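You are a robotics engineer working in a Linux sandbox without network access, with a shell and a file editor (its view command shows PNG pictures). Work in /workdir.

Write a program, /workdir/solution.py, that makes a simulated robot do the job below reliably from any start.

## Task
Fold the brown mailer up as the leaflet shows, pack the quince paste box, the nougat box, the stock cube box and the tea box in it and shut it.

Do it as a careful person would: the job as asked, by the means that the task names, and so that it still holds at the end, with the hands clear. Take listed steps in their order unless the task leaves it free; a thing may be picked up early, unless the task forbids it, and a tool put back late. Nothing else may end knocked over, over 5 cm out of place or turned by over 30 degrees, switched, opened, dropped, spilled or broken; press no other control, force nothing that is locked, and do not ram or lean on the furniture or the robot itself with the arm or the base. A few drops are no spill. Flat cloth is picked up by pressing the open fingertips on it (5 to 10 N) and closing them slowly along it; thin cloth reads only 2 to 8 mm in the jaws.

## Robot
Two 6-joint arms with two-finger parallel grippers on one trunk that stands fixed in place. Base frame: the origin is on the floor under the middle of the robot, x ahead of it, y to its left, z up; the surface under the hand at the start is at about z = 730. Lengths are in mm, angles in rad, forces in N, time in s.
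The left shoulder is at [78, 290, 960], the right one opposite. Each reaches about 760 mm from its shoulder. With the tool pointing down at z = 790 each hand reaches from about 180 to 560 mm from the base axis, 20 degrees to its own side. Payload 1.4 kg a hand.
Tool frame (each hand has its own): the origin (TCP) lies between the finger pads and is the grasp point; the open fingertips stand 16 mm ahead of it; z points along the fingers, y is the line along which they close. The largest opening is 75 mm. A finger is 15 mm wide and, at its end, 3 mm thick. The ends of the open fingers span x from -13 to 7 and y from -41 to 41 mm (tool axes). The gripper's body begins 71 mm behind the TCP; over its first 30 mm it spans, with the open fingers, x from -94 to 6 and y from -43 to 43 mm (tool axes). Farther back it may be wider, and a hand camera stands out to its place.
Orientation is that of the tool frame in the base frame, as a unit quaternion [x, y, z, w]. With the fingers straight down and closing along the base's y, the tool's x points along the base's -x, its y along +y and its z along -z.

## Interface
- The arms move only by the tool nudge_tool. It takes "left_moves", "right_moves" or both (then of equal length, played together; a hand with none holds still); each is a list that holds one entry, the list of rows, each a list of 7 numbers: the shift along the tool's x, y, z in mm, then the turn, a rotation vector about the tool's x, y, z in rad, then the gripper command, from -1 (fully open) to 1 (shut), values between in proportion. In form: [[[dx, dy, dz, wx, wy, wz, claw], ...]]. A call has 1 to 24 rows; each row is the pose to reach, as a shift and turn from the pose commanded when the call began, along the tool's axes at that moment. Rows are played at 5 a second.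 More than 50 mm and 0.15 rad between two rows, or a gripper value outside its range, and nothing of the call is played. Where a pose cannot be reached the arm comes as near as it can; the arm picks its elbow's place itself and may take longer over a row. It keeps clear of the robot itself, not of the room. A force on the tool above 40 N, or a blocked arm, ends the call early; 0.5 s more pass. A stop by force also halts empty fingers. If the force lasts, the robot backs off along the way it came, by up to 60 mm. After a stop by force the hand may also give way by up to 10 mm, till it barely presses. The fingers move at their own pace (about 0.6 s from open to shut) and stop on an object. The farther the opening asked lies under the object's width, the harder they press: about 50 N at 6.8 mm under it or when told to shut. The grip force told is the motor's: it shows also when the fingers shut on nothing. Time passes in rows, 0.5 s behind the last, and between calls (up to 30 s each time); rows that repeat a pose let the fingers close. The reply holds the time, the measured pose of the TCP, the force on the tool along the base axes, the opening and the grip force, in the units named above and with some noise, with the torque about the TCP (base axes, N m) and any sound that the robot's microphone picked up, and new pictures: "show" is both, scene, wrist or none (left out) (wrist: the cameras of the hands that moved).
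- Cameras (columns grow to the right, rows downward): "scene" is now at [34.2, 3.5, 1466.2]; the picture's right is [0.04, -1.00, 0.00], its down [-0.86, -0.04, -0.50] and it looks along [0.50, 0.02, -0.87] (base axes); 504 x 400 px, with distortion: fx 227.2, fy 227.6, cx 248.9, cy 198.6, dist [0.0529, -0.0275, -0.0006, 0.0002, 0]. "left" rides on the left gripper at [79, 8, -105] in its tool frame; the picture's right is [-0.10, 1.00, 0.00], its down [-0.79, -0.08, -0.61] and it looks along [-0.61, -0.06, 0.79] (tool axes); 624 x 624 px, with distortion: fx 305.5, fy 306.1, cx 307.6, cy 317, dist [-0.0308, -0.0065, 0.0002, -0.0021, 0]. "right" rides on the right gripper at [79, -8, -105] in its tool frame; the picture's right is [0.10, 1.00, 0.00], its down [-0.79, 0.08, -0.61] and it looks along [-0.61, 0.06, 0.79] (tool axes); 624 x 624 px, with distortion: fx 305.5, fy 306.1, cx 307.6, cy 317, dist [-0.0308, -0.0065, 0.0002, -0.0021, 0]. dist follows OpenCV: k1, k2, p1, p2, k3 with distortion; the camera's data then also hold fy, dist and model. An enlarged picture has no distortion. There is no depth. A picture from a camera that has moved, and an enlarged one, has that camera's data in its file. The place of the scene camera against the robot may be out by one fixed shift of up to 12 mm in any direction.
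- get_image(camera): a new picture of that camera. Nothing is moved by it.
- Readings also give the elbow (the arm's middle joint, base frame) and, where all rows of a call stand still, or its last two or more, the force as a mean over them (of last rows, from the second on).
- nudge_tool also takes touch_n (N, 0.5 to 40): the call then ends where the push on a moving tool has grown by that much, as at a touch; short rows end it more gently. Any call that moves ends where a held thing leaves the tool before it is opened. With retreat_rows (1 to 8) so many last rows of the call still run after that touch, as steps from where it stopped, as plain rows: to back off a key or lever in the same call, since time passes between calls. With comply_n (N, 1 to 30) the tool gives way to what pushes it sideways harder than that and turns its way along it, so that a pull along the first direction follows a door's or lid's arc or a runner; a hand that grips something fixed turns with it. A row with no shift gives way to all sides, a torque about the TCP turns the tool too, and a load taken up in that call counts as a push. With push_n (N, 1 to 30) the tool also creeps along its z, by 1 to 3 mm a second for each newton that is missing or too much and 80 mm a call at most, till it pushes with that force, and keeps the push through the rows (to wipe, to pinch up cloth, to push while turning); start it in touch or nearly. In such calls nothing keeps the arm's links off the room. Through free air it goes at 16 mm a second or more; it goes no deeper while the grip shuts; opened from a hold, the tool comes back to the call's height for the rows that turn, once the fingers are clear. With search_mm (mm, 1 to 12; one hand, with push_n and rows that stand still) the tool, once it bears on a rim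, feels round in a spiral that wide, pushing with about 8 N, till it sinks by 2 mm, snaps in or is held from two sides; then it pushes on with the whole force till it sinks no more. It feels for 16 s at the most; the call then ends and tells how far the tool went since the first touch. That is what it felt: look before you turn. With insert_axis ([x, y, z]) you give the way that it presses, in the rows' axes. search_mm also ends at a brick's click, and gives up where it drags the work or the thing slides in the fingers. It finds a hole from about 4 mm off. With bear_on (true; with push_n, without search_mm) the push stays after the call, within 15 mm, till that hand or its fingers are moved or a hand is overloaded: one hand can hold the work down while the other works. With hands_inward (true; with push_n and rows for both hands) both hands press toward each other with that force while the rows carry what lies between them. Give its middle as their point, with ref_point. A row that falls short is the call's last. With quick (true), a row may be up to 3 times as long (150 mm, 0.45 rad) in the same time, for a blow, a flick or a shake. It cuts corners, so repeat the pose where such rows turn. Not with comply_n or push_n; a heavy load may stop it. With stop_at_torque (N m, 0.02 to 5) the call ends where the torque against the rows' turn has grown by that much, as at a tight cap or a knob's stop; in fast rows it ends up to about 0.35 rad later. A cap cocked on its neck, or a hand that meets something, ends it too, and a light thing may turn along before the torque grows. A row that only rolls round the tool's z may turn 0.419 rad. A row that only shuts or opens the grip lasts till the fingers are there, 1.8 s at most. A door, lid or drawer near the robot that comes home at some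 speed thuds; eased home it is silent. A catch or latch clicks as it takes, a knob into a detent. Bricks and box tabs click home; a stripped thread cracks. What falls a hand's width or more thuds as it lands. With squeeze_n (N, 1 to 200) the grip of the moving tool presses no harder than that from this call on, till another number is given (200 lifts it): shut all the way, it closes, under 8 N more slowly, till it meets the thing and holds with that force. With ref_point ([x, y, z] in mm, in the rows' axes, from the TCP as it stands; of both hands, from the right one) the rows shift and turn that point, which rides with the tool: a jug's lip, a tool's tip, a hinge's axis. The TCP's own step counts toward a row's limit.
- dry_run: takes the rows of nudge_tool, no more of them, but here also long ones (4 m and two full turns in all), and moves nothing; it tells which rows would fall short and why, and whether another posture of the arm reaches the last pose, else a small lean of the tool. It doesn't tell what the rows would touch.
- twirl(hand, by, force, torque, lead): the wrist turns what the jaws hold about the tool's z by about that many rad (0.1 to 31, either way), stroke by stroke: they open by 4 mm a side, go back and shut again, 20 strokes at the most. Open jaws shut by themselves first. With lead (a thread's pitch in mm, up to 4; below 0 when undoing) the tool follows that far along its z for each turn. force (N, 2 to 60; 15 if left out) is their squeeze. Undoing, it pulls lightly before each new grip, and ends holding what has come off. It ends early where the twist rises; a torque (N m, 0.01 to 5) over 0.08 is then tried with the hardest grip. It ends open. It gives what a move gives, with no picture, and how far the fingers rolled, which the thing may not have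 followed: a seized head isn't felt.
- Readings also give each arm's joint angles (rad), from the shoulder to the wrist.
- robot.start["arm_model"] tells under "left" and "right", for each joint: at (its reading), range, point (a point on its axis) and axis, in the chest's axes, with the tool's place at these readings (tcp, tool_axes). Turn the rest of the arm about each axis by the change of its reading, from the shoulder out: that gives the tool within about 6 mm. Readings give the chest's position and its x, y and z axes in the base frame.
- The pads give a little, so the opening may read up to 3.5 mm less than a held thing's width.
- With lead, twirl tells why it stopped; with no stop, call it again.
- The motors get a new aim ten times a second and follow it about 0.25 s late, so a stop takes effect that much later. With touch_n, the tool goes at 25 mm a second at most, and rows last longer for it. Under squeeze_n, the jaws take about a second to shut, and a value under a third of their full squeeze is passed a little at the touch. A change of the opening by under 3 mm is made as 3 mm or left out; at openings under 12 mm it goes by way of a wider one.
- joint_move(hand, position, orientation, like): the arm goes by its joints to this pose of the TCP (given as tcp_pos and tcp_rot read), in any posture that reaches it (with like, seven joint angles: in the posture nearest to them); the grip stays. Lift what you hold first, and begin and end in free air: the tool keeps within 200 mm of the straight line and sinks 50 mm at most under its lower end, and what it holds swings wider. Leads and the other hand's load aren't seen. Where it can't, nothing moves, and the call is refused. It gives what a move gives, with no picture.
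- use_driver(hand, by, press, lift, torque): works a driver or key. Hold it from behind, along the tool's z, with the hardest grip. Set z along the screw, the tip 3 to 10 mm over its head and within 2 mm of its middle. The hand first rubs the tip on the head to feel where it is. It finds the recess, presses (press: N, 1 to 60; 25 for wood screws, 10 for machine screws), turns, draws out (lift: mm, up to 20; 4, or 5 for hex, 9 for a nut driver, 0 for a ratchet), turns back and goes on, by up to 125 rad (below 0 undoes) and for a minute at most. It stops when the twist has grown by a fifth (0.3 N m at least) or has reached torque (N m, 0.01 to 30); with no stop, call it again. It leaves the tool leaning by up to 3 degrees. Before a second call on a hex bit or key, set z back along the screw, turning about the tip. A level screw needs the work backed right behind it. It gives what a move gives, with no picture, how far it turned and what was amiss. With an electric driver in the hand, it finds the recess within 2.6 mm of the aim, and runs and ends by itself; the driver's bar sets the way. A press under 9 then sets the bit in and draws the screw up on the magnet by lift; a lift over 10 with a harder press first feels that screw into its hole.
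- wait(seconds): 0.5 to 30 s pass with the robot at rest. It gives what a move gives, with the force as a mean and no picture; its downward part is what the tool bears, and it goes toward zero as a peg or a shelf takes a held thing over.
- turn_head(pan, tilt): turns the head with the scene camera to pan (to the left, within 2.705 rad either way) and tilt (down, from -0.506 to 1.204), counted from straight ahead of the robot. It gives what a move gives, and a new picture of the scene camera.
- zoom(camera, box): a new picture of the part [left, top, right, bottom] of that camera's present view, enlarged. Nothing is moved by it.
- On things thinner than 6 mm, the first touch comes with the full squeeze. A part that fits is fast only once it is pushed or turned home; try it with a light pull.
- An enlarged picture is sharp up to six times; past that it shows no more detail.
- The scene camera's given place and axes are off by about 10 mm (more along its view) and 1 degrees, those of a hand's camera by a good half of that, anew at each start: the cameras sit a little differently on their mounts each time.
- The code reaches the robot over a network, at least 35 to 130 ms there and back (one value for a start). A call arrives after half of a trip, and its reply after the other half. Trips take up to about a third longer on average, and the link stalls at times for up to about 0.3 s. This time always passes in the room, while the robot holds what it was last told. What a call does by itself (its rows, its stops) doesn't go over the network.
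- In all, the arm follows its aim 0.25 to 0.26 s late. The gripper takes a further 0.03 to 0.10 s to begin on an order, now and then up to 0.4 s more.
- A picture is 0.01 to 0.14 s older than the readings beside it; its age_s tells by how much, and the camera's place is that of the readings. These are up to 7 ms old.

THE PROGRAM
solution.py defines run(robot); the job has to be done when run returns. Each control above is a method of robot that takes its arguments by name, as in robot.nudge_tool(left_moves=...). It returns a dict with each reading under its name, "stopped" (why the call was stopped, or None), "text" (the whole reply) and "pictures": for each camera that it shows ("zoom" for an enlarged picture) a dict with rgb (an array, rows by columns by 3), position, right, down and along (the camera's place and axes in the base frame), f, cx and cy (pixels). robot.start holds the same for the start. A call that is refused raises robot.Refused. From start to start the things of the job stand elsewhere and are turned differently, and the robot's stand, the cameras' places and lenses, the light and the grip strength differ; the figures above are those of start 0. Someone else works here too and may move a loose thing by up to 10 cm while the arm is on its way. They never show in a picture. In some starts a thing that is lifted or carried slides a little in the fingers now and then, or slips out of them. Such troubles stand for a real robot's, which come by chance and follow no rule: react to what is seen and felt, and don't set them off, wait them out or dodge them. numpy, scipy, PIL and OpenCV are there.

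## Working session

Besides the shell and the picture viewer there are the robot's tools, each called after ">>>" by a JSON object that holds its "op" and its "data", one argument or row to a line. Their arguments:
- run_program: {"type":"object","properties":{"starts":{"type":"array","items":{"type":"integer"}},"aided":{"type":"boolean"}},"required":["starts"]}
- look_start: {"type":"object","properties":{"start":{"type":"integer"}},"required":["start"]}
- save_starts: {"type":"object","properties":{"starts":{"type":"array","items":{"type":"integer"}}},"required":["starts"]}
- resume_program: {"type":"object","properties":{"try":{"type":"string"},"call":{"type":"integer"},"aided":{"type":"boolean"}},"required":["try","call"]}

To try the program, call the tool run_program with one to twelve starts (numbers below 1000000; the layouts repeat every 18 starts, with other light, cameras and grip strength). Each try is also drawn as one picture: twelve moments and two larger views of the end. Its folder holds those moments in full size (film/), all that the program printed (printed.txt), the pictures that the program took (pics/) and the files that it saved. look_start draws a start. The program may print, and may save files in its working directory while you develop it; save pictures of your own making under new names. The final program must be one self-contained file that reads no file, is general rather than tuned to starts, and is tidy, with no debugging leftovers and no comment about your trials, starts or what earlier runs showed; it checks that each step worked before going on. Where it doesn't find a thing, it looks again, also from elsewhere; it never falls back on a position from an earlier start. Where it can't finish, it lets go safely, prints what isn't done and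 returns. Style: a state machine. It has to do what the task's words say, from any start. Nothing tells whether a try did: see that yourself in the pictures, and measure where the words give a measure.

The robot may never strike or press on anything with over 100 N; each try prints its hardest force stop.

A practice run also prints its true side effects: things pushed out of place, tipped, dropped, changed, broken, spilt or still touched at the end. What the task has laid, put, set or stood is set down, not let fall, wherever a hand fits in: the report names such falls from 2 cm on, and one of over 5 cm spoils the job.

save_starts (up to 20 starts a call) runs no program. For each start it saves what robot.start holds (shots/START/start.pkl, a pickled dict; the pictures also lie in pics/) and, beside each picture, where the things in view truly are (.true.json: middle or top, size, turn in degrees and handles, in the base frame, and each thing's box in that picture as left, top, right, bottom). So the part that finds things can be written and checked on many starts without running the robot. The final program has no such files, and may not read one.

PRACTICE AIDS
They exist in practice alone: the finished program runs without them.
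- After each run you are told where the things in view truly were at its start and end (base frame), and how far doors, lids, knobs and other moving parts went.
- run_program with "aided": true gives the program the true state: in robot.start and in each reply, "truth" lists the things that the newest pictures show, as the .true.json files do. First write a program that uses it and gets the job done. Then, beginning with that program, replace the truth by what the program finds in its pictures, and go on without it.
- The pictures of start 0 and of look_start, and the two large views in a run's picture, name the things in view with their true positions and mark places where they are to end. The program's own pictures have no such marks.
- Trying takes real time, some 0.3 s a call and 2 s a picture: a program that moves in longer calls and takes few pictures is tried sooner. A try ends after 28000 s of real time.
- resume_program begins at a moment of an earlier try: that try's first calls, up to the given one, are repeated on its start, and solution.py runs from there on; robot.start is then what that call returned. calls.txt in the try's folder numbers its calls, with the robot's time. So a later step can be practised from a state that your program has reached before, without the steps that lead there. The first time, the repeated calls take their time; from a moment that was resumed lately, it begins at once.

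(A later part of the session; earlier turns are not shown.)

View /tmp/m.png

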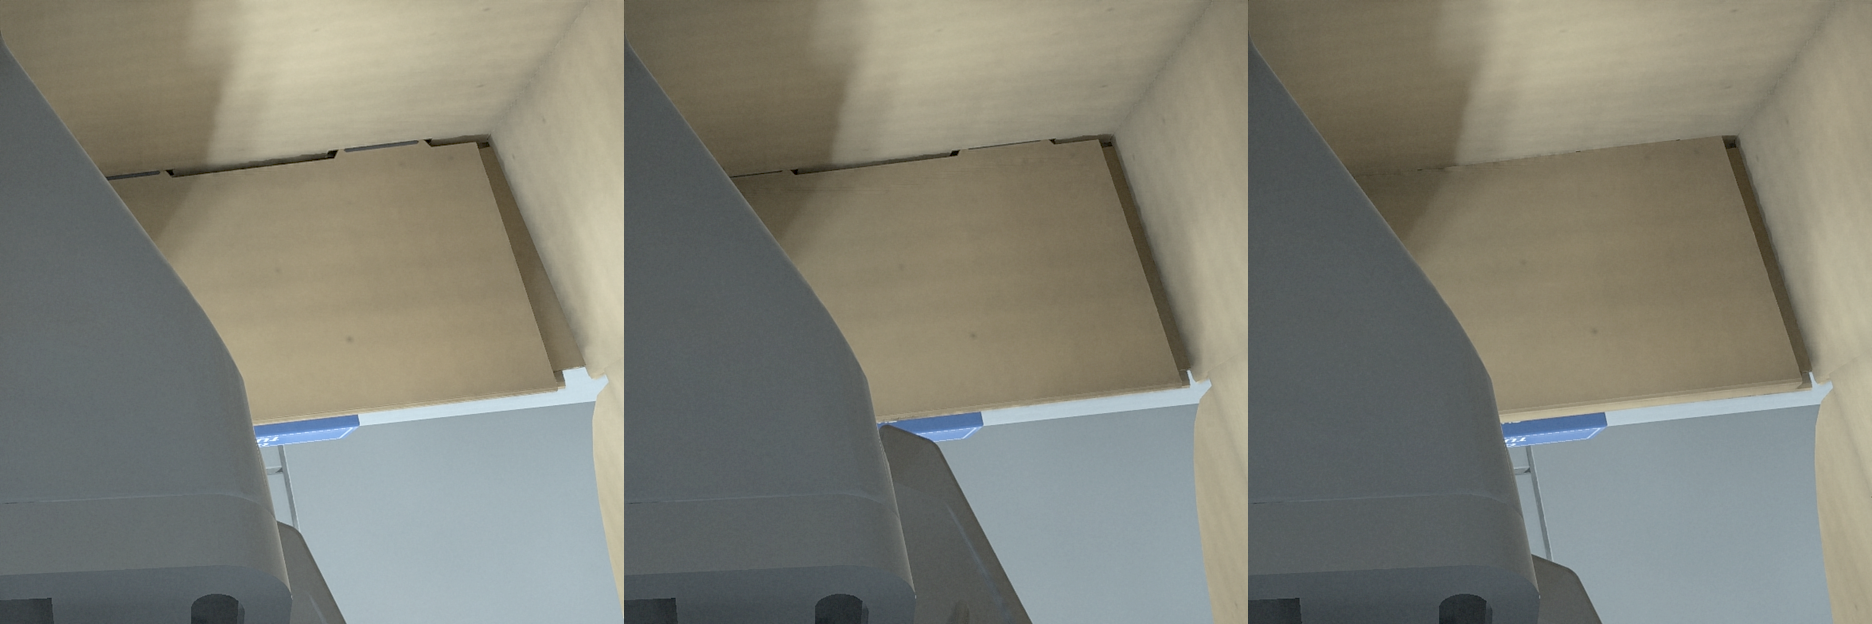

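```bash
cd /workdir/dev; wc -l *.py; cat j_job.py
```

```text
   105 a_math.py
   144 b_arm.py
   207 c_rig.py
    77 d_view.py
    20 dv.py
   193 e_blank.py
    33 e_room.py
    61 f_boxes.py
    54 f_cal.py
    62 fake.py
    46 g_table.py
   200 h_poses.py
   230 i_bench.py
   477 j_job.py
    19 k_run.py
  1846 lib.py
    13 s.py
     8 sheet.py
    13 v1.py
   121 z_dev.py
  3929 total


# ---------------------------------------------------------------- the job

PLACES = {"quince paste box": (-33, 4, 0), "tea box": (33, 4, 0),           # u, v and the height of the underside
          "stock cube box": (0, -8, 19), "nougat box": (0, -21, 19)}
CALIBRATION_POSES = ((-120, 60, 900, 0, 0, 0), (-30, 170, 850, 0, 0, 85), (-70, 190, 810, -90, 50, 0), (-160, 40, 820, -20, 45, 70),
                     (-60, -60, 830, -90, 15, -60), (-140, 0, 820, 0, 35, -50), (-30, 60, 840, -150, 25, 10), (-90, 20, 800, 0, 0, 20))
MIDDLE = pose(None, (*BLANK_MIDDLE, 0))


def turn_of(base):
    return math.degrees(wrap(yaw_of(base) + math.pi / 2))


class Job(Bench):
    """The states of the job; each does its step, checks it and gives the name of the next one."""

    def __init__(self, robot):
        super().__init__(robot)
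        self.first = self.second = None             # the hands in the order in which they hold the front wall
        self.side = self.site = self.work_x = None  # the second hand's side, and where the mailer is worked on
        self.calibrated, self.locked = [], []

    # ---- getting ready

    def survey(self):
        rig = self.rig
        rig.play(*[rig.track(hand).swing(park_pose(hand), 75).hold(2) for hand in SIDE])
        for _ in range(2):
            base, match = spot_blank(rig.look(TABLE_TOP))
            eye, self.base, share = settle_eye(rig.look(corners(base, {}), 40), base)
            if match > 0.6 and share > 0.6:
                break
        else:
            raise Trouble("the flat mailer is not found")
        rig.eye = eye
        self.table = Table(rig.look(TABLE_TOP))
        self.work_x = max(425, self.table.near + 105)
        self.side = 1 if turn_of(self.base) < 0 else -1
        self.first, self.second = ("left", "right")[::self.side]
        sites = [standing(x, 155 * self.side, -105 * self.side) for x in np.arange(self.work_x - 15, 365, -5)]
        self.site = next((site for site in sites if self.table.before_leaflet(corners(site, {})) > 30), sites[-1])
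        return "calibrate"

    def calibrate(self):
        rig, hand = self.rig, next(hand for hand in SIDE if hand not in self.calibrated)
        side, views = SIDE[hand], []
        x, y = carry(self.base, MIDDLE[:3, 3])[:2]
        for dx, dy, z, azimuth, tilt, roll in CALIBRATION_POSES:
            goal = pose(tilted(side * azimuth, tilt, side * roll), (max(min(x, 440) + dx, 310), y + side * dy, z))
            if self.reachable(hand, goal, opening=75):
                rig.play(self.reach(hand, goal, 75).hold(2), show="wrist")
                views.append(rig.hand_view(hand))
                views[-1].poses = panel_poses(self.base, {})
        self.park(hand)
        if self.locate() > 3:
            return "calibrate"
        count, scatter = calibrate(rig.arms[hand], views)
        if count < 4 or scatter > 1.5:
            rig.arms[hand].set_errors(np.zeros(22))
            raise Trouble(f"the {hand} hand's pictures do not agree with the mailer")
        rig.white[hand] = np.median([view.balance() for view in views], 0)
        self.calibrated.append(hand)
        return "calibrate" if len(self.calibrated) < 2 else "clear"

    def packing_grasp(self, name, hand, box):
        """The grasp by which a box that lies so can be taken up to be packed, or None."""
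        grasps = [flat_pose(0, 0, turn, 0) @ box_grasp(name, 31, 13 if PLACES[name][2] else 15) for turn in (0, math.pi)]
        return next((G for G in grasps if self.reachable(hand, box @ G, shifted(box @ G, UP * 45), opening=75)), None)

    def out_of_the_way(self, name, box):
        """Whether a box that lies so is clear of all the folding and can be packed from there."""
        balls, hand = box_balls(name, box), "left" if box[1, 3] > 0 else "right"
        swept = np.linspace(*[carry(T, MIDDLE[:3, 3]) for T in (self.base, self.site)], 8)
        return (np.abs(balls[:, 1]).min() > 395 and room_between(balls, np.c_[swept, np.full(8, 240)]) > 10
                and all(room_between(balls, box_balls(other, T)) > 30 for other, T in self.boxes.items() if other != name)
                and self.table.within(balls) > 25 and self.packing_grasp(name, hand, box) is not None)

    def plan_clearing(self, name, hand, box):
        """A grasp on the box and a place aside to put it."""
        others = [box_balls(other, T) for other, T in self.boxes.items() if other != name]
        places = [flat_pose(x, y * SIDE[hand], 0, box[2, 3]) for y in (435, 420, 465, 495) for x in range(320, 570, 15)]
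        place = next((place for place in places if self.out_of_the_way(name, place)), None)
        for tilt in (0, 15, -15, 30, -30, 42, -42, 52) if place is not None else ():
            for turn in (0, math.pi):
                grasp = flat_pose(0, 0, turn, 0) @ box_grasp(name, tilt)
                if self.reachable(hand, box @ grasp, shifted(box @ grasp, UP * 45), opening=75):
                    balls = self.rig.arms[hand].balls(self.rig.arms[hand].solve(box @ grasp)[0], BOXES[name][1] + 20)
                    for end in (place @ flat_pose(0, 0, turn, 0), place @ flat_pose(0, 0, turn + math.pi, 0)):
                        if (all(room_between(balls, other) > -3 for other in others)
                                and self.reachable(hand, end @ grasp, shifted(end @ grasp, UP * 45), opening=75)):
                            return grasp, end
        return None

    def clear(self):
        rig = self.rig
        for name in BOXES:
            self.find_box(name)
        astray = {name: "left" if box[1, 3] > 0 else "right" for name, box in self.boxes.items() if not self.out_of_the_way(name, box)}
        if not astray:
            return "place"
        name = next((name for name, hand in astray.items() if self.plan_clearing(name, hand, self.boxes[name])), None)
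        if name is None:
            raise Trouble("no way is found to put the " + " or the ".join(astray) + " aside")
        hand, plan = astray[name], []

        def choose_grasp(box):
            plan[:] = self.plan_clearing(name, hand, box) or ()
            if not plan:
                raise Trouble(f"no grasp is found on the {name}")
            return plan[0]

        self.pick(name, hand, choose_grasp)
        grasp, place = plan
        rig.play(self.reach(hand, shifted(place @ grasp, UP * 35), rig.arms[hand].opening), carrying=True)
        self.set_down(hand, place @ grasp)
        rig.play(rig.track(hand).hold(3, min(75, BOXES[name][1] + 24)).line(shifted(place @ grasp, UP * 45)))
        self.boxes[name] = place
        self.park(hand)
        return "clear"

    def plan_sliding(self):
        """The hand, the side and the slot by which the blank can be slid farthest toward its site, and its poses on the way."""
        turn = wrap(yaw_of(self.site) - yaw_of(self.base))
        goal = self.site @ MIDDLE @ flat_pose(0, 0, np.clip(turn, -0.12, 0.12), 0)      # the fingertip has play in the slot
        distance, angle = gap(self.base @ MIDDLE, goal)
        way = [blend(self.base @ MIDDLE, goal, share) @ inv(MIDDLE) for share in np.linspace(0, 1, 3 + int(max(distance, 120 * angle) / 24))]
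        for i, base in list(enumerate(way))[1:]:
            while self.table.before_leaflet(corners(base, {})) < 22:
                way[i] = base = shifted(base, (-5, 0, 0))
        best = (0,)
        for hand, side, v, lean, flip in itertools.product(SIDE, (1, -1), (29.5, -29.5), (1, -1), (1, -1)):
            arm, keys = self.rig.arms[hand], [Frame(base, side).pose(slot_key(v, lean, flip)) for base in way]
            if self.reachable(hand, shifted(keys[0], UP * 50), keys[0], opening=14):
                q, steps = arm.solve(keys[0])[0], 0
                for key in keys[1:]:
                    raised = arm.solve(shifted(key, UP * 50), q)[1]
                    q, miss = arm.solve(key, q)
                    if max(miss, raised) > 1 or body_room(arm.balls(q, 14)) < 25:
                        break
                    steps += 1
                best = max(best, (steps, v, lean, hand, side, flip))
        if not best[0]:
            raise Trouble("no way is found to slide the flat mailer")
        steps, v, lean, hand, side, flip = best
        return hand, side, (v, lean, flip), way[:steps + 1]

    def place(self):
        self.locate()
        distance, angle = gap(self.base, self.site)
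        if distance < 18 and angle < 0.07:
            return "lift"
        hand, side, slot, way = self.plan_sliding()
        self.rig.play(self.reach(hand, slot_key(*slot, w=50), 14, self.frame(hand, side)))
        if not self.undisturbed():
            return "place"
        track = self.track(hand, side).line(slot_key(*slot, w=9), step=12).hold(2).line(slot_key(*slot), step=3).press(-3 * UP, 2)
        track.line(slot_key(*slot, du=-6), slot_key(*slot, du=6), slot_key(*slot), step=3).hold(2)
        keys, track.frame = [Frame(base, side).pose(slot_key(*slot)) for base in way], Frame()
        for A, B in zip(keys, keys[1:]):
            track.line(B, step=6, turn=0.05, force=1.5 * unit(B[:3, 3] - A[:3, 3] + 1e-6) - 3 * UP)
        self.rig.play(track.hold(2).press(SLACK, 2).line(shifted(keys[-1], UP * 50), step=15))
        self.base = way[-1]
        self.park(hand)
        return "place"

    # ---- back wall and front wall

    def lift(self):
        """One hand pins the back wall; the other pushes the front edge toward it till the base rises, and so creases it."""
        rig, hand = self.rig, self.first
        track = self.approach(self.second, back_pin(70), 0, self.side)
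        rig.play(track.line(back_pin(11), step=15).hold(1).line(back_pin(2.6), step=3).press((0, -5, -16)).hold(1))
        if self.angles.get("base", 0) > 12:
            return "walls"

        def arc(tilt, r=165):
            return front_edge(56.5 - r * cosd(tilt), r * sind(tilt))

        track = self.approach(hand, front_edge(-123, 50), 50, self.side)
        track.line(front_edge(-119, 6), step=12).line(front_edge(-119, 0), step=3).hold(1).line(front_edge(-104, 0), step=3).hold(1)
        track.line(front_edge(-109, 0), force=(0, 4, -1)).press((0, 10, -1), 2).hold(1)
        for tilt in np.arange(2.5, 71, 2.5):
            track.line(arc(tilt), force=base_load(tilt, 10, min(2, tilt / 7.5)))
        track.hold(2).line(arc(55), force=base_load(55, 5, 0), step=10).line(arc(40, 170), force=SLACK, step=10)
        rig.play(track.line(arc(40, 240)))
        self.angles["base"] = 20
        self.locate("base")
        if self.angles["base"] < 12:
            raise Trouble("the base has not risen")
        return "walls"

    def walls(self):
        """Rolls the base over the back wall to crease that, lays it down again and creases the front wall."""
        rig, hand, pin, side = self.rig, self.first, self.second, self.side
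        start = self.angles["base"] + 1
        track = self.reach(hand, front_grip(start + 2, 0, 75, start + 2), 36, self.frame(hand, side))
        rig.play(track.hold(1).line(front_grip(start, 0, 24, start), step=12).hold(1).hold(4, 0))
        self.check_pinch(hand, "front wall")

        def roll(tilts, load):
            track = self.track(hand, side)
            for tilt in tilts:
                track.line(front_grip(tilt, 0, 24, tilt), step=12, force=front_load(tilt, base_load(tilt, *load(tilt))))
            return track.hold(1)

        def creasing(tilt):
            return min(10, tilt / 9, 21 - tilt / 10), 2.7

        rig.play(roll(np.linspace(start + 4, 92, 8), creasing), self.track(pin, side).press((0, -3, -9), 10))
        self.angles["base"] = 92
        rig.play(self.track(pin, side).press(SLACK).line(back_pin(13), shifted(back_pin(33), (0, 140, 0))))
        self.park(pin)
        rig.play(roll((102, 115, 128, 138), creasing).press(front_load(138, (0, -4, -13))).hold(1))
        track = roll(range(130, 79, -10), lambda tilt: ((tilt - 80) / 7.5, (tilt - 80) / 30))
        for tilt in range(70, -1, -10):
            moment = min(300, (80 - tilt) * 13)
            track.line(front_grip(80, 0, 24, tilt), step=12, force=front_load(80, -(2 + moment / 113 / max(cosd(tilt), 0.5)) * UP, moment))
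        track.hold(1)
        for angle, moment in ((100, 300), (112, 300), (120, 300), (90, 130)):
            track.line(front_grip(angle, 0), force=front_load(angle, -6 * UP, moment)).hold(2)
        rig.play(track)
        self.check_pinch(hand, "front wall")
        self.hold, self.angles = Hold(hand, side, 0, 24), {"front": 90, "back": 65}
        self.locate("back", "lid")
        if self.angles["back"] < 52:
            raise Trouble("the back wall does not stay up")
        return "prop"

    def prop(self):
        """Bends a back ear backward as a leg, so that the mailer stands while the hands change over."""
        rig, hand, side = self.rig, self.second, self.side
        turned = [standing(self.base[0, 3], 130 * side, -60 * side), standing(self.work_x + 15, 110 * side, -35 * side)]
        self.bring(*turned)
        rig.play(self.holding(60, 10).hold(1))
        self.angles["front"] = 62
        self.locate("back", "lid")
        start = prop_pose(0, -20)
        track = self.approach(hand, shifted(start, (35, 0, 45)), 0).line(start, step=15)
        for angle in np.linspace(0, -140, 11):
            track.line(prop_pose(angle), force=-min(1.8, -angle / 11) * wing_push(angle))
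        track.hold(2)
        for angle in (-120, -100, -80, -60, -45):
            track.line(prop_pose(angle), force=-max(0, (-angle - 65) / 35) * wing_push(angle))
        rig.play(track.line(shifted(prop_pose(-45), (35, 0, 45))))
        self.angles.update({hand + " back ear": -70, "back": 69})
        self.park(hand)
        self.let_go(62)
        self.angles["base"] = -3
        self.locate("base", "back", "lid")
        return "ears"

    # ---- ears and side walls

    def side_hand(self):
        """The hand whose side of the mailer is to be folded next."""
        return self.second if self.locked else self.first

    def fold_ear(self, hand, end):
        name, wall = (hand + " back ear", self.angles["back"]) if end > 0 else (hand + " front ear", 89)
        first, last = self.angles.get(name, 0), 155 if end > 0 else 150
        start = ear_pose(end, wall, first, 24)
        track = self.approach(hand, shifted(start, (55, 0, 55)), 0).line(start, step=15)
        for angle in np.linspace(first, last, int((last - first) / 15) + 1):
            track.line(ear_pose(end, wall, angle), force=min(1.8, (angle - first) / 11) * ear_push(end, wall, angle))
        track.hold(2)
        for angle in (135, 115, 95, 75, 60):
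            track.line(ear_pose(end, wall, angle), force=max(0, (angle - 85) / 40) * ear_push(end, wall, angle))
        self.rig.play(track.line(shifted(ear_pose(end, wall, 60), (55, 0, 55))))
        self.angles[name] = 80

    def ears(self):
        hand = self.side_hand()
        self.take_hold(OTHER[hand])
        self.bring(standing(self.work_x, 0, -8 * self.side * len(self.locked)))
        self.angles["back"] = 88 if self.locked else 80
        self.rig.play(self.holding(89, 11, 120).hold(1))
        self.locate("back", "lid")
        for end in (1, -1):
            self.fold_ear(hand, end)
        self.locate("back", "lid")
        return "raise_side"

    def raise_side(self):
        """The holding hand lifts the mailer so that a finger gets under the side wall, which then raises it."""
        rig, hand = self.rig, self.side_hand()
        angle, lift = (87, 22) if self.locked else (82, 36)
        under = shifted(side_pose(0, 0), UP * 12)
        track = self.reach(hand, shifted(under, (55, 0, 30)), 0, self.frame(hand)).line(shifted(under, (50, 0, 0)), step=15)
        rig.play(track, self.holding(angle + 3, lift=lift))
        rig.play(self.track(hand).line(under, step=12).hold(1))
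        rig.play(self.track(hand).line(side_pose(20, 26), step=8), self.holding(angle).press(front_load(angle, -13 * UP, 80)).hold(1))
        track = self.track(hand)
        for outer in range(25, 91, 5):
            track.line(side_pose(outer, outer + min(14, outer - 19)), force=1.9 * side_push(outer + 20))
        rig.play(track.hold(1))
        rig.play(self.holding(88 if self.locked else 86, 13, 200).hold(1))
        self.angles.update({hand + " outer": 89, hand + " top": 7, hand + " inner": 6, hand + " front ear": 90, hand + " back ear": 90})
        self.locate("back", "lid")
        return "roll_side"

    def roll_side(self):
        """Rolls the inner wall over the ears and squeezes the double wall till its two tabs click."""
        rig, hand = self.rig, self.side_hand()
        clicks, track = rig.clicks, self.track(hand)
        for inner, opening in ((120, 0), (135, 10), (150, 30), (165, 45), (180, 45)):
            track.line(side_pose(90, inner, opening), opening=opening, step=6, force=5 * side_push(inner))
        track.hold(2)
        for opening, w, down in ((42, 52, 8), (40, 44, 6), (36, 34, 4), (31, 24, 3), (22, 18, 2), (14, 15, 2), (10, 13, 2), (7, 13, 2)):
            track.line(side_fork(opening, w), opening=opening, force=-down * UP, step=4).hold(2 if opening > 20 else 4)
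        rig.play(track)
        for opening in (7, 5, 3):
            if rig.clicks - clicks < 2:
                track = self.track(hand).press(SLACK, 1).hold(3, 15).line(side_fork(15, 32), step=8).line(side_fork(8, 32), opening=opening)
                rig.play(track.hold(4).line(side_fork(8, 14), step=3, force=-10 * UP).hold(2))
        if rig.clicks - clicks < 2:
            raise Trouble(f"the {hand} side wall has not clicked")
        rig.play(self.track(hand).press(SLACK).hold(3, 40).line(side_fork(40, 100)))
        self.angles.update({hand + " outer": 90, hand + " top": 81, hand + " inner": 98, "back": 88})
        self.locked.append(hand)
        self.park(hand)
        if len(self.locked) == 2:
            self.bring(self.packing_site("left"))
        self.let_go(87)
        self.locate("back", "lid")
        return "ears" if len(self.locked) < 2 else "pack"

    # ---- packing

    def packing_site(self, hand):
        """Where the mailer stands for this hand to lay a box lengthwise: turned so that the wrist passes the lid."""
        return standing(self.work_x, 0, 27 * SIDE[hand])

    def push_back(self, hand, tool):
        """With the front finger, pushes the box just laid in back against the back wall."""
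        def finger(v, roll):
            R = rot(U * math.radians(roll)) @ (inv(self.base) @ tool)[:3, :3]
            return touching(R, (0, -np.sign(R[1, 1]) * 27.5, 16), (0, v, 31))

        track = self.track(hand, 1).line(finger(-35, 13), step=5)
        for v in range(-30, 7, 6):
            track.line(finger(v, np.interp(v, (-35, 0), (13, 25))))
        self.rig.play(track.hold(2).line(finger(-2, 25), step=5).line(shifted(finger(-2, 25), (0, -20, 70)), step=12))

    def pack(self):
        rig, name = self.rig, next((name for name in PLACES if name not in self.packed), None)
        if name is None:
            return "wings"
        self.find_box(name)
        hand, (u, v, w) = "left" if self.boxes[name][1, 3] > 0 else "right", PLACES[name]
        self.locate("lid")
        distance, angle = gap(self.base, self.packing_site(hand))
        if (w and angle > 0.12) or distance > 30:
            self.take_hold(hand)
            self.bring(self.packing_site(hand))
            self.let_go(89)
            self.locate("lid")

        def choose_grasp(box):
            grasp = self.packing_grasp(name, hand, box)
            if grasp is None:
                raise Trouble(f"no grasp is found on the {name}")
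            return grasp

        grasp = self.pick(name, hand, choose_grasp)
        tail = (-SIDE[hand] * U if w else slope(0))
        place = flat_pose(u, v, 0 if w else math.pi / 2, HALF + w + BOXES[name][2] / 2)
        place = max((place @ flat_pose(0, 0, turn, 0) for turn in (0, math.pi)), key=lambda T: -(T @ grasp)[:3, 2] @ tail)
        for _ in range(3):
            rig.play(self.reach(hand, shifted(self.base @ place @ grasp, UP * (72 - w)), rig.arms[hand].opening).hold(2), show="wrist", carrying=True)
            grasp = self.grasp_seen(name, hand, grasp)
            if self.undisturbed():
                break
        tool = self.base @ place @ grasp
        rig.play(rig.track(hand).line(shifted(tool, UP * (72 - w)), step=8), carrying=True)
        self.set_down(hand, tool)
        rig.play(rig.track(hand).hold(3, BOXES[name][1] + 5))
        if name == "stock cube box":
            self.push_back(hand, tool)
            place = shifted(place, (0, 36, 0))
        else:
            rig.play(rig.track(hand).line(shifted(tool, UP * (75 - w)), step=12))
        self.packed[name] = place
        self.park(hand)
        self.locate("lid")
        if box_shown(rig.look(corners(self.base, self.angles)), name, self.base @ place) < 0.5:
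            raise Trouble(f"the {name} does not lie in its place")
        return "pack"

    # ---- shutting

    def wings(self):
        rig, hand = self.rig, next((hand for hand in SIDE if not self.angles.get(hand + " wing")), None)
        if hand is None:
            return "tuck"
        self.take_hold(OTHER[hand])
        site = standing(self.work_x - 12, 0, 0)
        if gap(self.base, site)[0] > 12 or gap(self.base, site)[1] > 0.06:
            self.bring(site)
        rig.play(self.holding(89, 10, 250).hold(1))
        self.locate("lid")
        start = wing_pose(0, 0, off=20)
        track = self.approach(hand, shifted(start, (55, 0, 25)), 0).line(start, step=15)
        for angle in (0, 12, 24, 36, 48, 60, 72, 84, 96, 108, 120, 130):
            opening, push = np.interp(angle, (12, 60, 100, 130), (0, 55, 52, 40)), min(3.3, angle / 6)
            track.line(wing_pose(angle, opening, give=2 * push * cosd(angle)), opening=opening, force=push * wing_push(angle), step=8)
        track.hold(1)
        for angle, opening, push in ((142, 30, 2), (152, 22, 1), (160, 15, 0)):
            track.line(wing_pose(angle, opening, 38, 1.5), opening=opening, force=push * wing_push(110), step=5).hold(1)
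        track.hold(2).line(wing_pose(130, 45, 38), opening=45, step=8).line(wing_pose(90, 56), opening=56, step=10)
        rig.play(track.line(shifted(wing_pose(90, 56), (60, 0, 25))))
        self.angles[hand + " wing"] = 87
        self.park(hand)
        self.let_go(89)
        self.locate("lid")
        if self.still_shows(hand + " wing", 0, 30, 55):
            self.angles[hand + " wing"] = 0
            raise Trouble(f"the {hand} wing is not folded")
        return "wings"

    def tuck(self):
        rig, hand = self.rig, "right"
        rig.play(self.approach(hand, tuck_pinch(0, 75), 40).line(tuck_pinch(0), step=12).hold(1).hold(4, 0))
        self.check_pinch(hand, "tuck flap")
        track = self.track(hand).press(tuck_load(0, 0, 4), 2)
        for tuck in range(8, 89, 8):
            track.line(tuck_pinch(tuck), force=tuck_load(tuck, min(220, tuck * 20), 4, min(2.2, tuck / 10)))
        track.hold(2)
        for tuck in (76, 65, 54, 44):
            track.line(tuck_pinch(tuck), force=tuck_load(tuck, (tuck - 44) * 5, (tuck - 44) / 11))
        rig.play(track.hold(3, 40).line(tuck_pinch(44, 75)))
        self.angles["tuck"] = 43
        return "crease"

    def crease(self):
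        """Presses the tuck flat on the lid and, holding both, creases the lid."""
        rig, hand = self.rig, "right"
        start, opening, _ = corner_press(0, 43, 44, 8, 8)
        track = self.approach(hand, shifted(start, UP * 20), opening).line(start, step=10)
        steps = [(1, 45, 44, 8), (6, 50, 44, 8), (11, 56, 44, 8), (14, 62, 44, 8), (16, 68, 44, 8), (17, 74, 43, 7), (17, 80, 42, 6),
                 (17, 86, 41, 4), (16, 92, 40), (15, 98, 39), (14, 104, 38), (13, 110, 37), (11, 118, 37)]
        for step in steps + [(8, tuck, 37) for tuck in (126, 134, 142, 150)]:
            T, opening, load = corner_press(*step)
            track.line(T, opening=opening, step=5, force=load)
        track.hold(2).line(lid_pinch(12, 14), opening=14, step=3, force=-3 * UP).hold(1)
        rig.play(track.line(lid_pinch(12, 7), opening=7, step=3).hold(2, 5))
        if not 5 < rig.width(hand) < 9:
            raise Trouble("the tuck is not folded on the lid")
        track = self.track(hand)
        for lid in (18, 26, 34, 42, 50, 57, 62):
            down = min(5, 236 / (76 * sind(lid)))
            track.line(lid_pinch(lid, 7), force=(0, 0, -down, 236 - down * 76 * sind(lid), 0, 0), step=8)
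        track.hold(2)
        for lid in (54, 46, 38, 32):
            track.line(lid_pinch(lid, 7), force=(30 - lid) / 10 * UP, step=8)
        rig.play(track)
        self.angles.update(lid=32, tuck=172)
        return "shut"

    def shut(self):
        """Guides the tuck in behind the front wall and holds the lid down till it has settled."""
        rig, hand = self.rig, "right"
        track = self.track(hand)
        steps = [(33, 150, 34), (33, 135, 36), (33, 120, 39)] + [(lid, 112) for lid in (33, 38, 43, 48, 53, 58, 61, 64, 67, 70)]
        for step in steps:
            T, opening, load = corner_cradle(*step)
            track.line(T, opening=opening, force=load, step=5)
        track.hold(1)
        for lid, pitch, down in ((72, 65, 4), (74, 80, 4), (78, 95, 5), (83, 100, 6), (90, 100, 8)):
            track.line(lid_press(lid, pitch), opening=55, step=4, force=-down * UP).hold(2)
        rig.play(track)
        rig.robot.wait(seconds=30)
        rig.play(self.track(hand).press(SLACK).line(shifted(lid_press(90, 100), UP * 15), step=4).line(shifted(lid_press(90, 100), UP * 110)))
        self.angles.update(lid=91, tuck=100)
        self.park(hand)
        return "done"
```

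```bash
cd /workdir/dev; cat h_poses.py; cat k_run.py; cat /tmp/x_roll.py
```

```text
# ---------------------------------------------------------------- tool poses on the mailer
# All are in the mailer's axes u, v, w and for work from its right side; angles are in degrees.

U = np.array([1.0, 0.0, 0.0])
TIP = (0, 0, 16)
SLACK = (0, 0, 0)


def touching(R, point, place):
    """The tool pose with orientation R that puts this point of the tool at the place."""
    return pose(R, np.array(place, float) - R @ np.array(point, float))


def tilted(azimuth, tilt, roll=0.0):
    """The tool pointing down, tilted toward the azimuth and then rolled about its own z."""
    return rot(np.array([sind(azimuth), -cosd(azimuth), 0]) * math.radians(tilt)) @ DOWN @ rot([0, 0, math.radians(roll)])


def facing(d, lean):
    """The tool pointing against the direction d, its tail and its camera leaning to the right."""
    return axes(-d * cosd(lean) - U * sind(lean), x=U)


def from_side(pitch, yaw):
    """The tool coming from the right, pitched down, its tail swung toward the front by yaw, its camera in front."""
    return axes(np.array([-cosd(pitch), 0, -sind(pitch)]), x=np.array([0, -1.0, 0])) @ rot([0, -math.radians(yaw), 0])


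def slope(angle):
    """The direction that rises toward the front by this angle."""
    return np.array([0, -cosd(angle), sind(angle)])


def swung(angle, r, off):
    """A point r along a flap that is folded by the angle and off behind it: how far out and how far in it lies."""
    return r * cosd(angle) + off * sind(angle), r * sind(angle) - off * cosd(angle)


def slot_key(v, lean, flip, du=0.0, w=-0.4):
    """One fingertip in a slot of the base."""
    R = axes(np.array([lean * sind(9), 0, -cosd(9)]), x=np.array([0, -flip, 0.0]))
    return touching(R, (0, -np.sign(R[2, 1]) * 8.4, 16), (91.7 + du, v, w))


def back_pin(w):
    """The shut fingertips over the flat back wall."""
    return touching(facing(slope(132), 0), TIP, (25, 73, w))


def front_edge(v, w):
    """One fingertip against the edge of the flat front wall."""
    R = facing(slope(80), 0)
    return touching(R, (0, -np.sign(R[2, 1]) * 25, 16), (35, v, w))


def front_grip(angle, u, r=24, tilt=0):
    """The front wall pinched r from its crease; the angles of the wall and the base count from the table."""
    return touching(facing(slope(angle), 27), TIP, np.array([u, 56.5, 0]) + 113 * slope(tilt) + r * slope(angle))


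def front_load(angle, force, moment=0, r=24):
    """The load at the pinch that brings this force and this folding moment to the front crease."""
    return np.r_[force, np.cross(-r * slope(angle), force) - moment * U]


def base_load(tilt, inward, lifting):
    """The force along the tilted base, toward the back crease, and across it."""
    return lifting * slope(tilt + 90) - inward * slope(tilt)


def prop_pose(angle, off=-6.5):
    """The shut fingertips on the inside of the back ear, to bend it backward."""
    out, inward = swung(angle, 44, off)
    R = from_side(37, np.interp(-angle, (60, 140), (0, -25)))
    return touching(R, (0, 0, 14), (95 + out, 60 - inward, np.interp(-angle, (10, 60), (7.5, 14))))


def ear_pose(end, wall, angle, off=6.5):
    """The shut fingertips on the outside of an ear of the back wall (end 1) or the front wall (end -1)."""
    out, inward = swung(angle, np.interp(angle, (-30, 20), (44, 38)), off)
    if end > 0:
        R = from_side(np.interp(angle, (-60, 0), (40, 44)), np.interp(angle, (0, 150), (2, 35)))
    else:
        R = from_side(np.interp(angle, (0, 90), (50, 70)), np.interp(angle, (0, 150), (10, 25)))
    return touching(R, (0, 0, 14), (95 + out, end * (56.5 + 24 * cosd(wall) - inward * sind(wall)), 24 * sind(wall) + inward * cosd(wall)))


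def ear_push(end, wall, angle):
    return np.array([-sind(angle), -end * cosd(angle) * sind(wall), cosd(angle) * cosd(wall)])


def inner_finger(R, opening):
    """The tip of that finger which is nearer to the middle of the mailer, or the upper one."""
    return 0, -np.sign(R[0, 1]) * (opening / 2 + 1.5), 15


def side_pose(outer, inner, opening=0):
    """One fingertip behind the inner wall; the angles of the outer and the inner wall count from flat."""
    out, up = swung(inner, np.interp(outer, (20, 70), (30, 16)), 3.5)
    u = 98.2 + 57.2 * cosd(outer) + 6.8 * cosd((outer + inner) / 2) + out
    w = 57.2 * sind(outer) + 6.8 * sind((outer + inner) / 2) + up
    R = from_side(np.clip(inner - 40, 35, 90), np.interp(inner, (0, 120), (10, 27)))
    return touching(R, inner_finger(R, opening), (u, -12, w))


def side_push(inner):
    return np.array([-sind(inner), 0, cosd(inner)])


def side_fork(opening, w, tilt=0):
    """The fingers astride the side wall, the outer one against its top; tilted, the inner one leads at its foot."""
    return touching(from_side(90 + tilt, 27 - 0.7 * tilt), TIP, (100.5 - opening / 2 + (57 - w) * sind(tilt), -12, w))


def wing_pose(angle, opening, r=41, off=3.5, give=0.0):
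    """The front fingertip behind a wing of the upright lid, the other one behind the lid."""
    R = rot([0, 0, -math.radians(3)]) @ axes(np.array([-cosd(25), 0, -sind(25)]), x=-UP)
    out, inward = swung(angle, r, off)
    return touching(R, (0, -np.sign(R[1, 1]) * (opening / 2 + 1.5), 15), (87.1 + out, 56.5 - give - inward, 115))


def wing_push(angle):
    return np.array([-sind(angle), -cosd(angle), 0])


def on_lid(lid, back, off=HALF):
    """A point of the lid, so far back from the tuck's crease and off its middle plane; at angle 0 it is upright."""
    return np.array([0, 56.5, 57.3]) + (109.5 - back) * slope(90 - lid) + off * slope(180 - lid)


def on_tuck(lid, tuck, r, off=HALF):
    """A point of the tuck, r from its crease and off its middle plane."""
    return on_lid(lid, 0, 0) + r * slope(90 - lid - tuck) + off * slope(180 - lid - tuck)


def tuck_pinch(tuck, r=29):
    lid = -tuck / 22
    u = 5 + (r - 29) * math.tan(math.radians(27))
    return touching(facing(slope(90 - lid - tuck), 27), TIP, on_tuck(lid, tuck, r, 0) + u * U)


def tuck_load(tuck, moment, down, backward=0.0):
    return np.r_[0, backward, -down, np.cross(-29 * slope(90 - tuck), -down * UP) + moment * U]


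def spanning(near, far):
    """The pose that puts the fingertips on these two points, and its opening."""
    y = unit(far - near)
    return touching(facing(np.array([0, -y[2], y[1]]), 33), (4, 0, 16), (near + far) / 2), np.linalg.norm(far - near)


def springing(angle, peak):
    """The share of its full moment with which a crease pushes back at this angle, once it was folded to the peak."""
    return np.clip((angle - 0.57 * peak + 6) / (0.43 * peak + 6), 0, 1)


def corner_load(lid, tuck, near, far, on_near, on_far):
    """The load of two fingertips that press on the tuck and on the lid with these forces."""
    near_push, far_push = -on_near * slope(180 - lid - tuck), -on_far * slope(180 - lid)
    return np.r_[near_push + far_push, np.cross((near - far) / 2, near_push - far_push)]


def corner_press(lid, tuck, r, clear=0, off=0):
    """Pose, opening and load with one fingertip on the tuck and the other level with it, behind the lid or clear of it."""
    near, back = on_tuck(lid, tuck, r, HALF + off), min(66, -r * cosd(lid + tuck) / cosd(lid))
    far = on_lid(lid, back)
    far += (0, (far[2] - near[2]) * math.tan(math.radians(lid)) + clear, near[2] - far[2])
    on_near = 220 / r * springing(tuck, 86)
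    on_far = 0 if clear else max(0, min(240, 17 * lid) - on_near * (r + 109.5 * cosd(tuck))) / (109.5 - back)
    load = corner_load(lid, tuck, near, far, on_near, on_far)
    if clear:
        far[1] = max(far[1], near[1] + 46)
    return *spanning(near, far), load


def lid_pinch(lid, opening):
    """The lid and the tuck, folded flat on it, between the fingertips."""
    return spanning(on_lid(lid, 33, HALF - opening), on_lid(lid, 33))[0]


def corner_cradle(lid, tuck, back=40):
    """Pose, opening and load with one fingertip on the tuck and one on the lid, both folded farther before."""
    near, far = on_tuck(lid, tuck, 34), on_lid(lid, back)
    on_near = 220 / 34 * springing(tuck, 168)
    on_far = max(0, 236 * springing(lid, 62) - on_near * (34 + 109.5 * cosd(tuck))) / (109.5 - back)
    return *spanning(near, far), corner_load(lid, tuck, near, far, on_near, on_far)


def lid_press(lid, pitch):
    """One fingertip on the lid, the other one swung round it by pitch."""
    far = on_lid(lid, 40)
    return spanning(far - 55 * slope(90 + pitch), far)[0]


def box_grasp(name, tilt, depth=14):
    """In the box's axes: the fingers across the box, the tail and the camera leaning toward -x by tilt."""
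    R = rot([0, -math.radians(tilt), 0]) @ DOWN
    return touching(R, TIP, (4 * sind(tilt), 0, BOXES[name][2] / 2 - depth + 6 * abs(sind(tilt))))


STATES = ("survey", "calibrate", "clear", "place", "lift", "walls", "prop", "ears", "raise_side", "roll_side", "pack",
          "wings", "tuck", "crease", "shut")


def work(job, state):
    visits = 0
    while state != "done" and visits < 60:
        visits += 1
        try:
            state = getattr(job, state)()
        except Trouble as trouble:
            print(f"Not done: {state}: {trouble}")
            return


def run(robot):
    work(Job(robot), "survey")
def roll_side(self):
    enter(self, 'roll_side'); DIG[0]=1; job=self; rig=self.rig
    hand = self.side_hand()
    def tell(tag):
        v = rig.look(corners(job.base, job.angles), 10); T=inv(job.base) @ rig.where(hand); say(rig, f'{tag} clicks {rig.clicks} S={rig.reply[hand + "_finger_force"]} tip {carry(T, TIP).round()} tilt {math.degrees(T[0,2]):.1f}'); keep(rig, v.rgb, tag)
    track = self.track(hand)
    for inner, opening in ((120, 0), (135, 10), (150, 24), (165, 36), (180, 36)):
        track.line(side_pose(90, inner, opening), opening=opening, step=6, force=7.5 * side_push(inner))
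    track.hold(1)
    for opening, w, down, clear in ((36, 53, 10, 8), (33, 46, 9, 4), (29, 36, 6, 0)):
        track.line(shifted(side_fork(opening, w), clear * U), opening=opening, force=-down * UP, step=4).hold(2)
    rig.play(track); tell('w36')
    for opening, w, tilt in ((25, 22, 4), (22, 17, 7), (19, 16, 7), (16, 16, 7), (13, 16, 7), (10, 16, 7), (7, 16, 7)):
        rig.play(self.track(hand).line(side_fork(opening, w, tilt), opening=opening, force=SLACK, step=8).hold(2))
        if opening < 17: tell(f'W{opening}')
    F = 22
    rig.play(self.track(hand).press((0, 0.15 * F, -F), 3).hold(1)); tell(f'F{F}')
    for opening in (10, 13):
        if rig.clicks < 2:
            rig.play(self.track(hand).hold(4, opening)); tell(f'W{opening}')
    rig.play(self.track(hand).press(SLACK).hold(3, 30).line(side_fork(26, 75))); tell('out')
    def top(w): return touching(from_side(90, 27), TIP, (91.5, -5, w))
    if rig.clicks < 2:
        rig.play(self.track(hand).line(top(68), opening=0).hold(4)); tell('over')
        for F in (6, 12, 20):
            rig.play(self.track(hand).line(top(60), step=3, force=-F * UP).hold(1)); tell(f'top{F}')
        rig.play(self.track(hand).press(SLACK).line(top(80))); tell('off')
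    raise KeyboardInterrupt
Job.roll_side = roll_side
```

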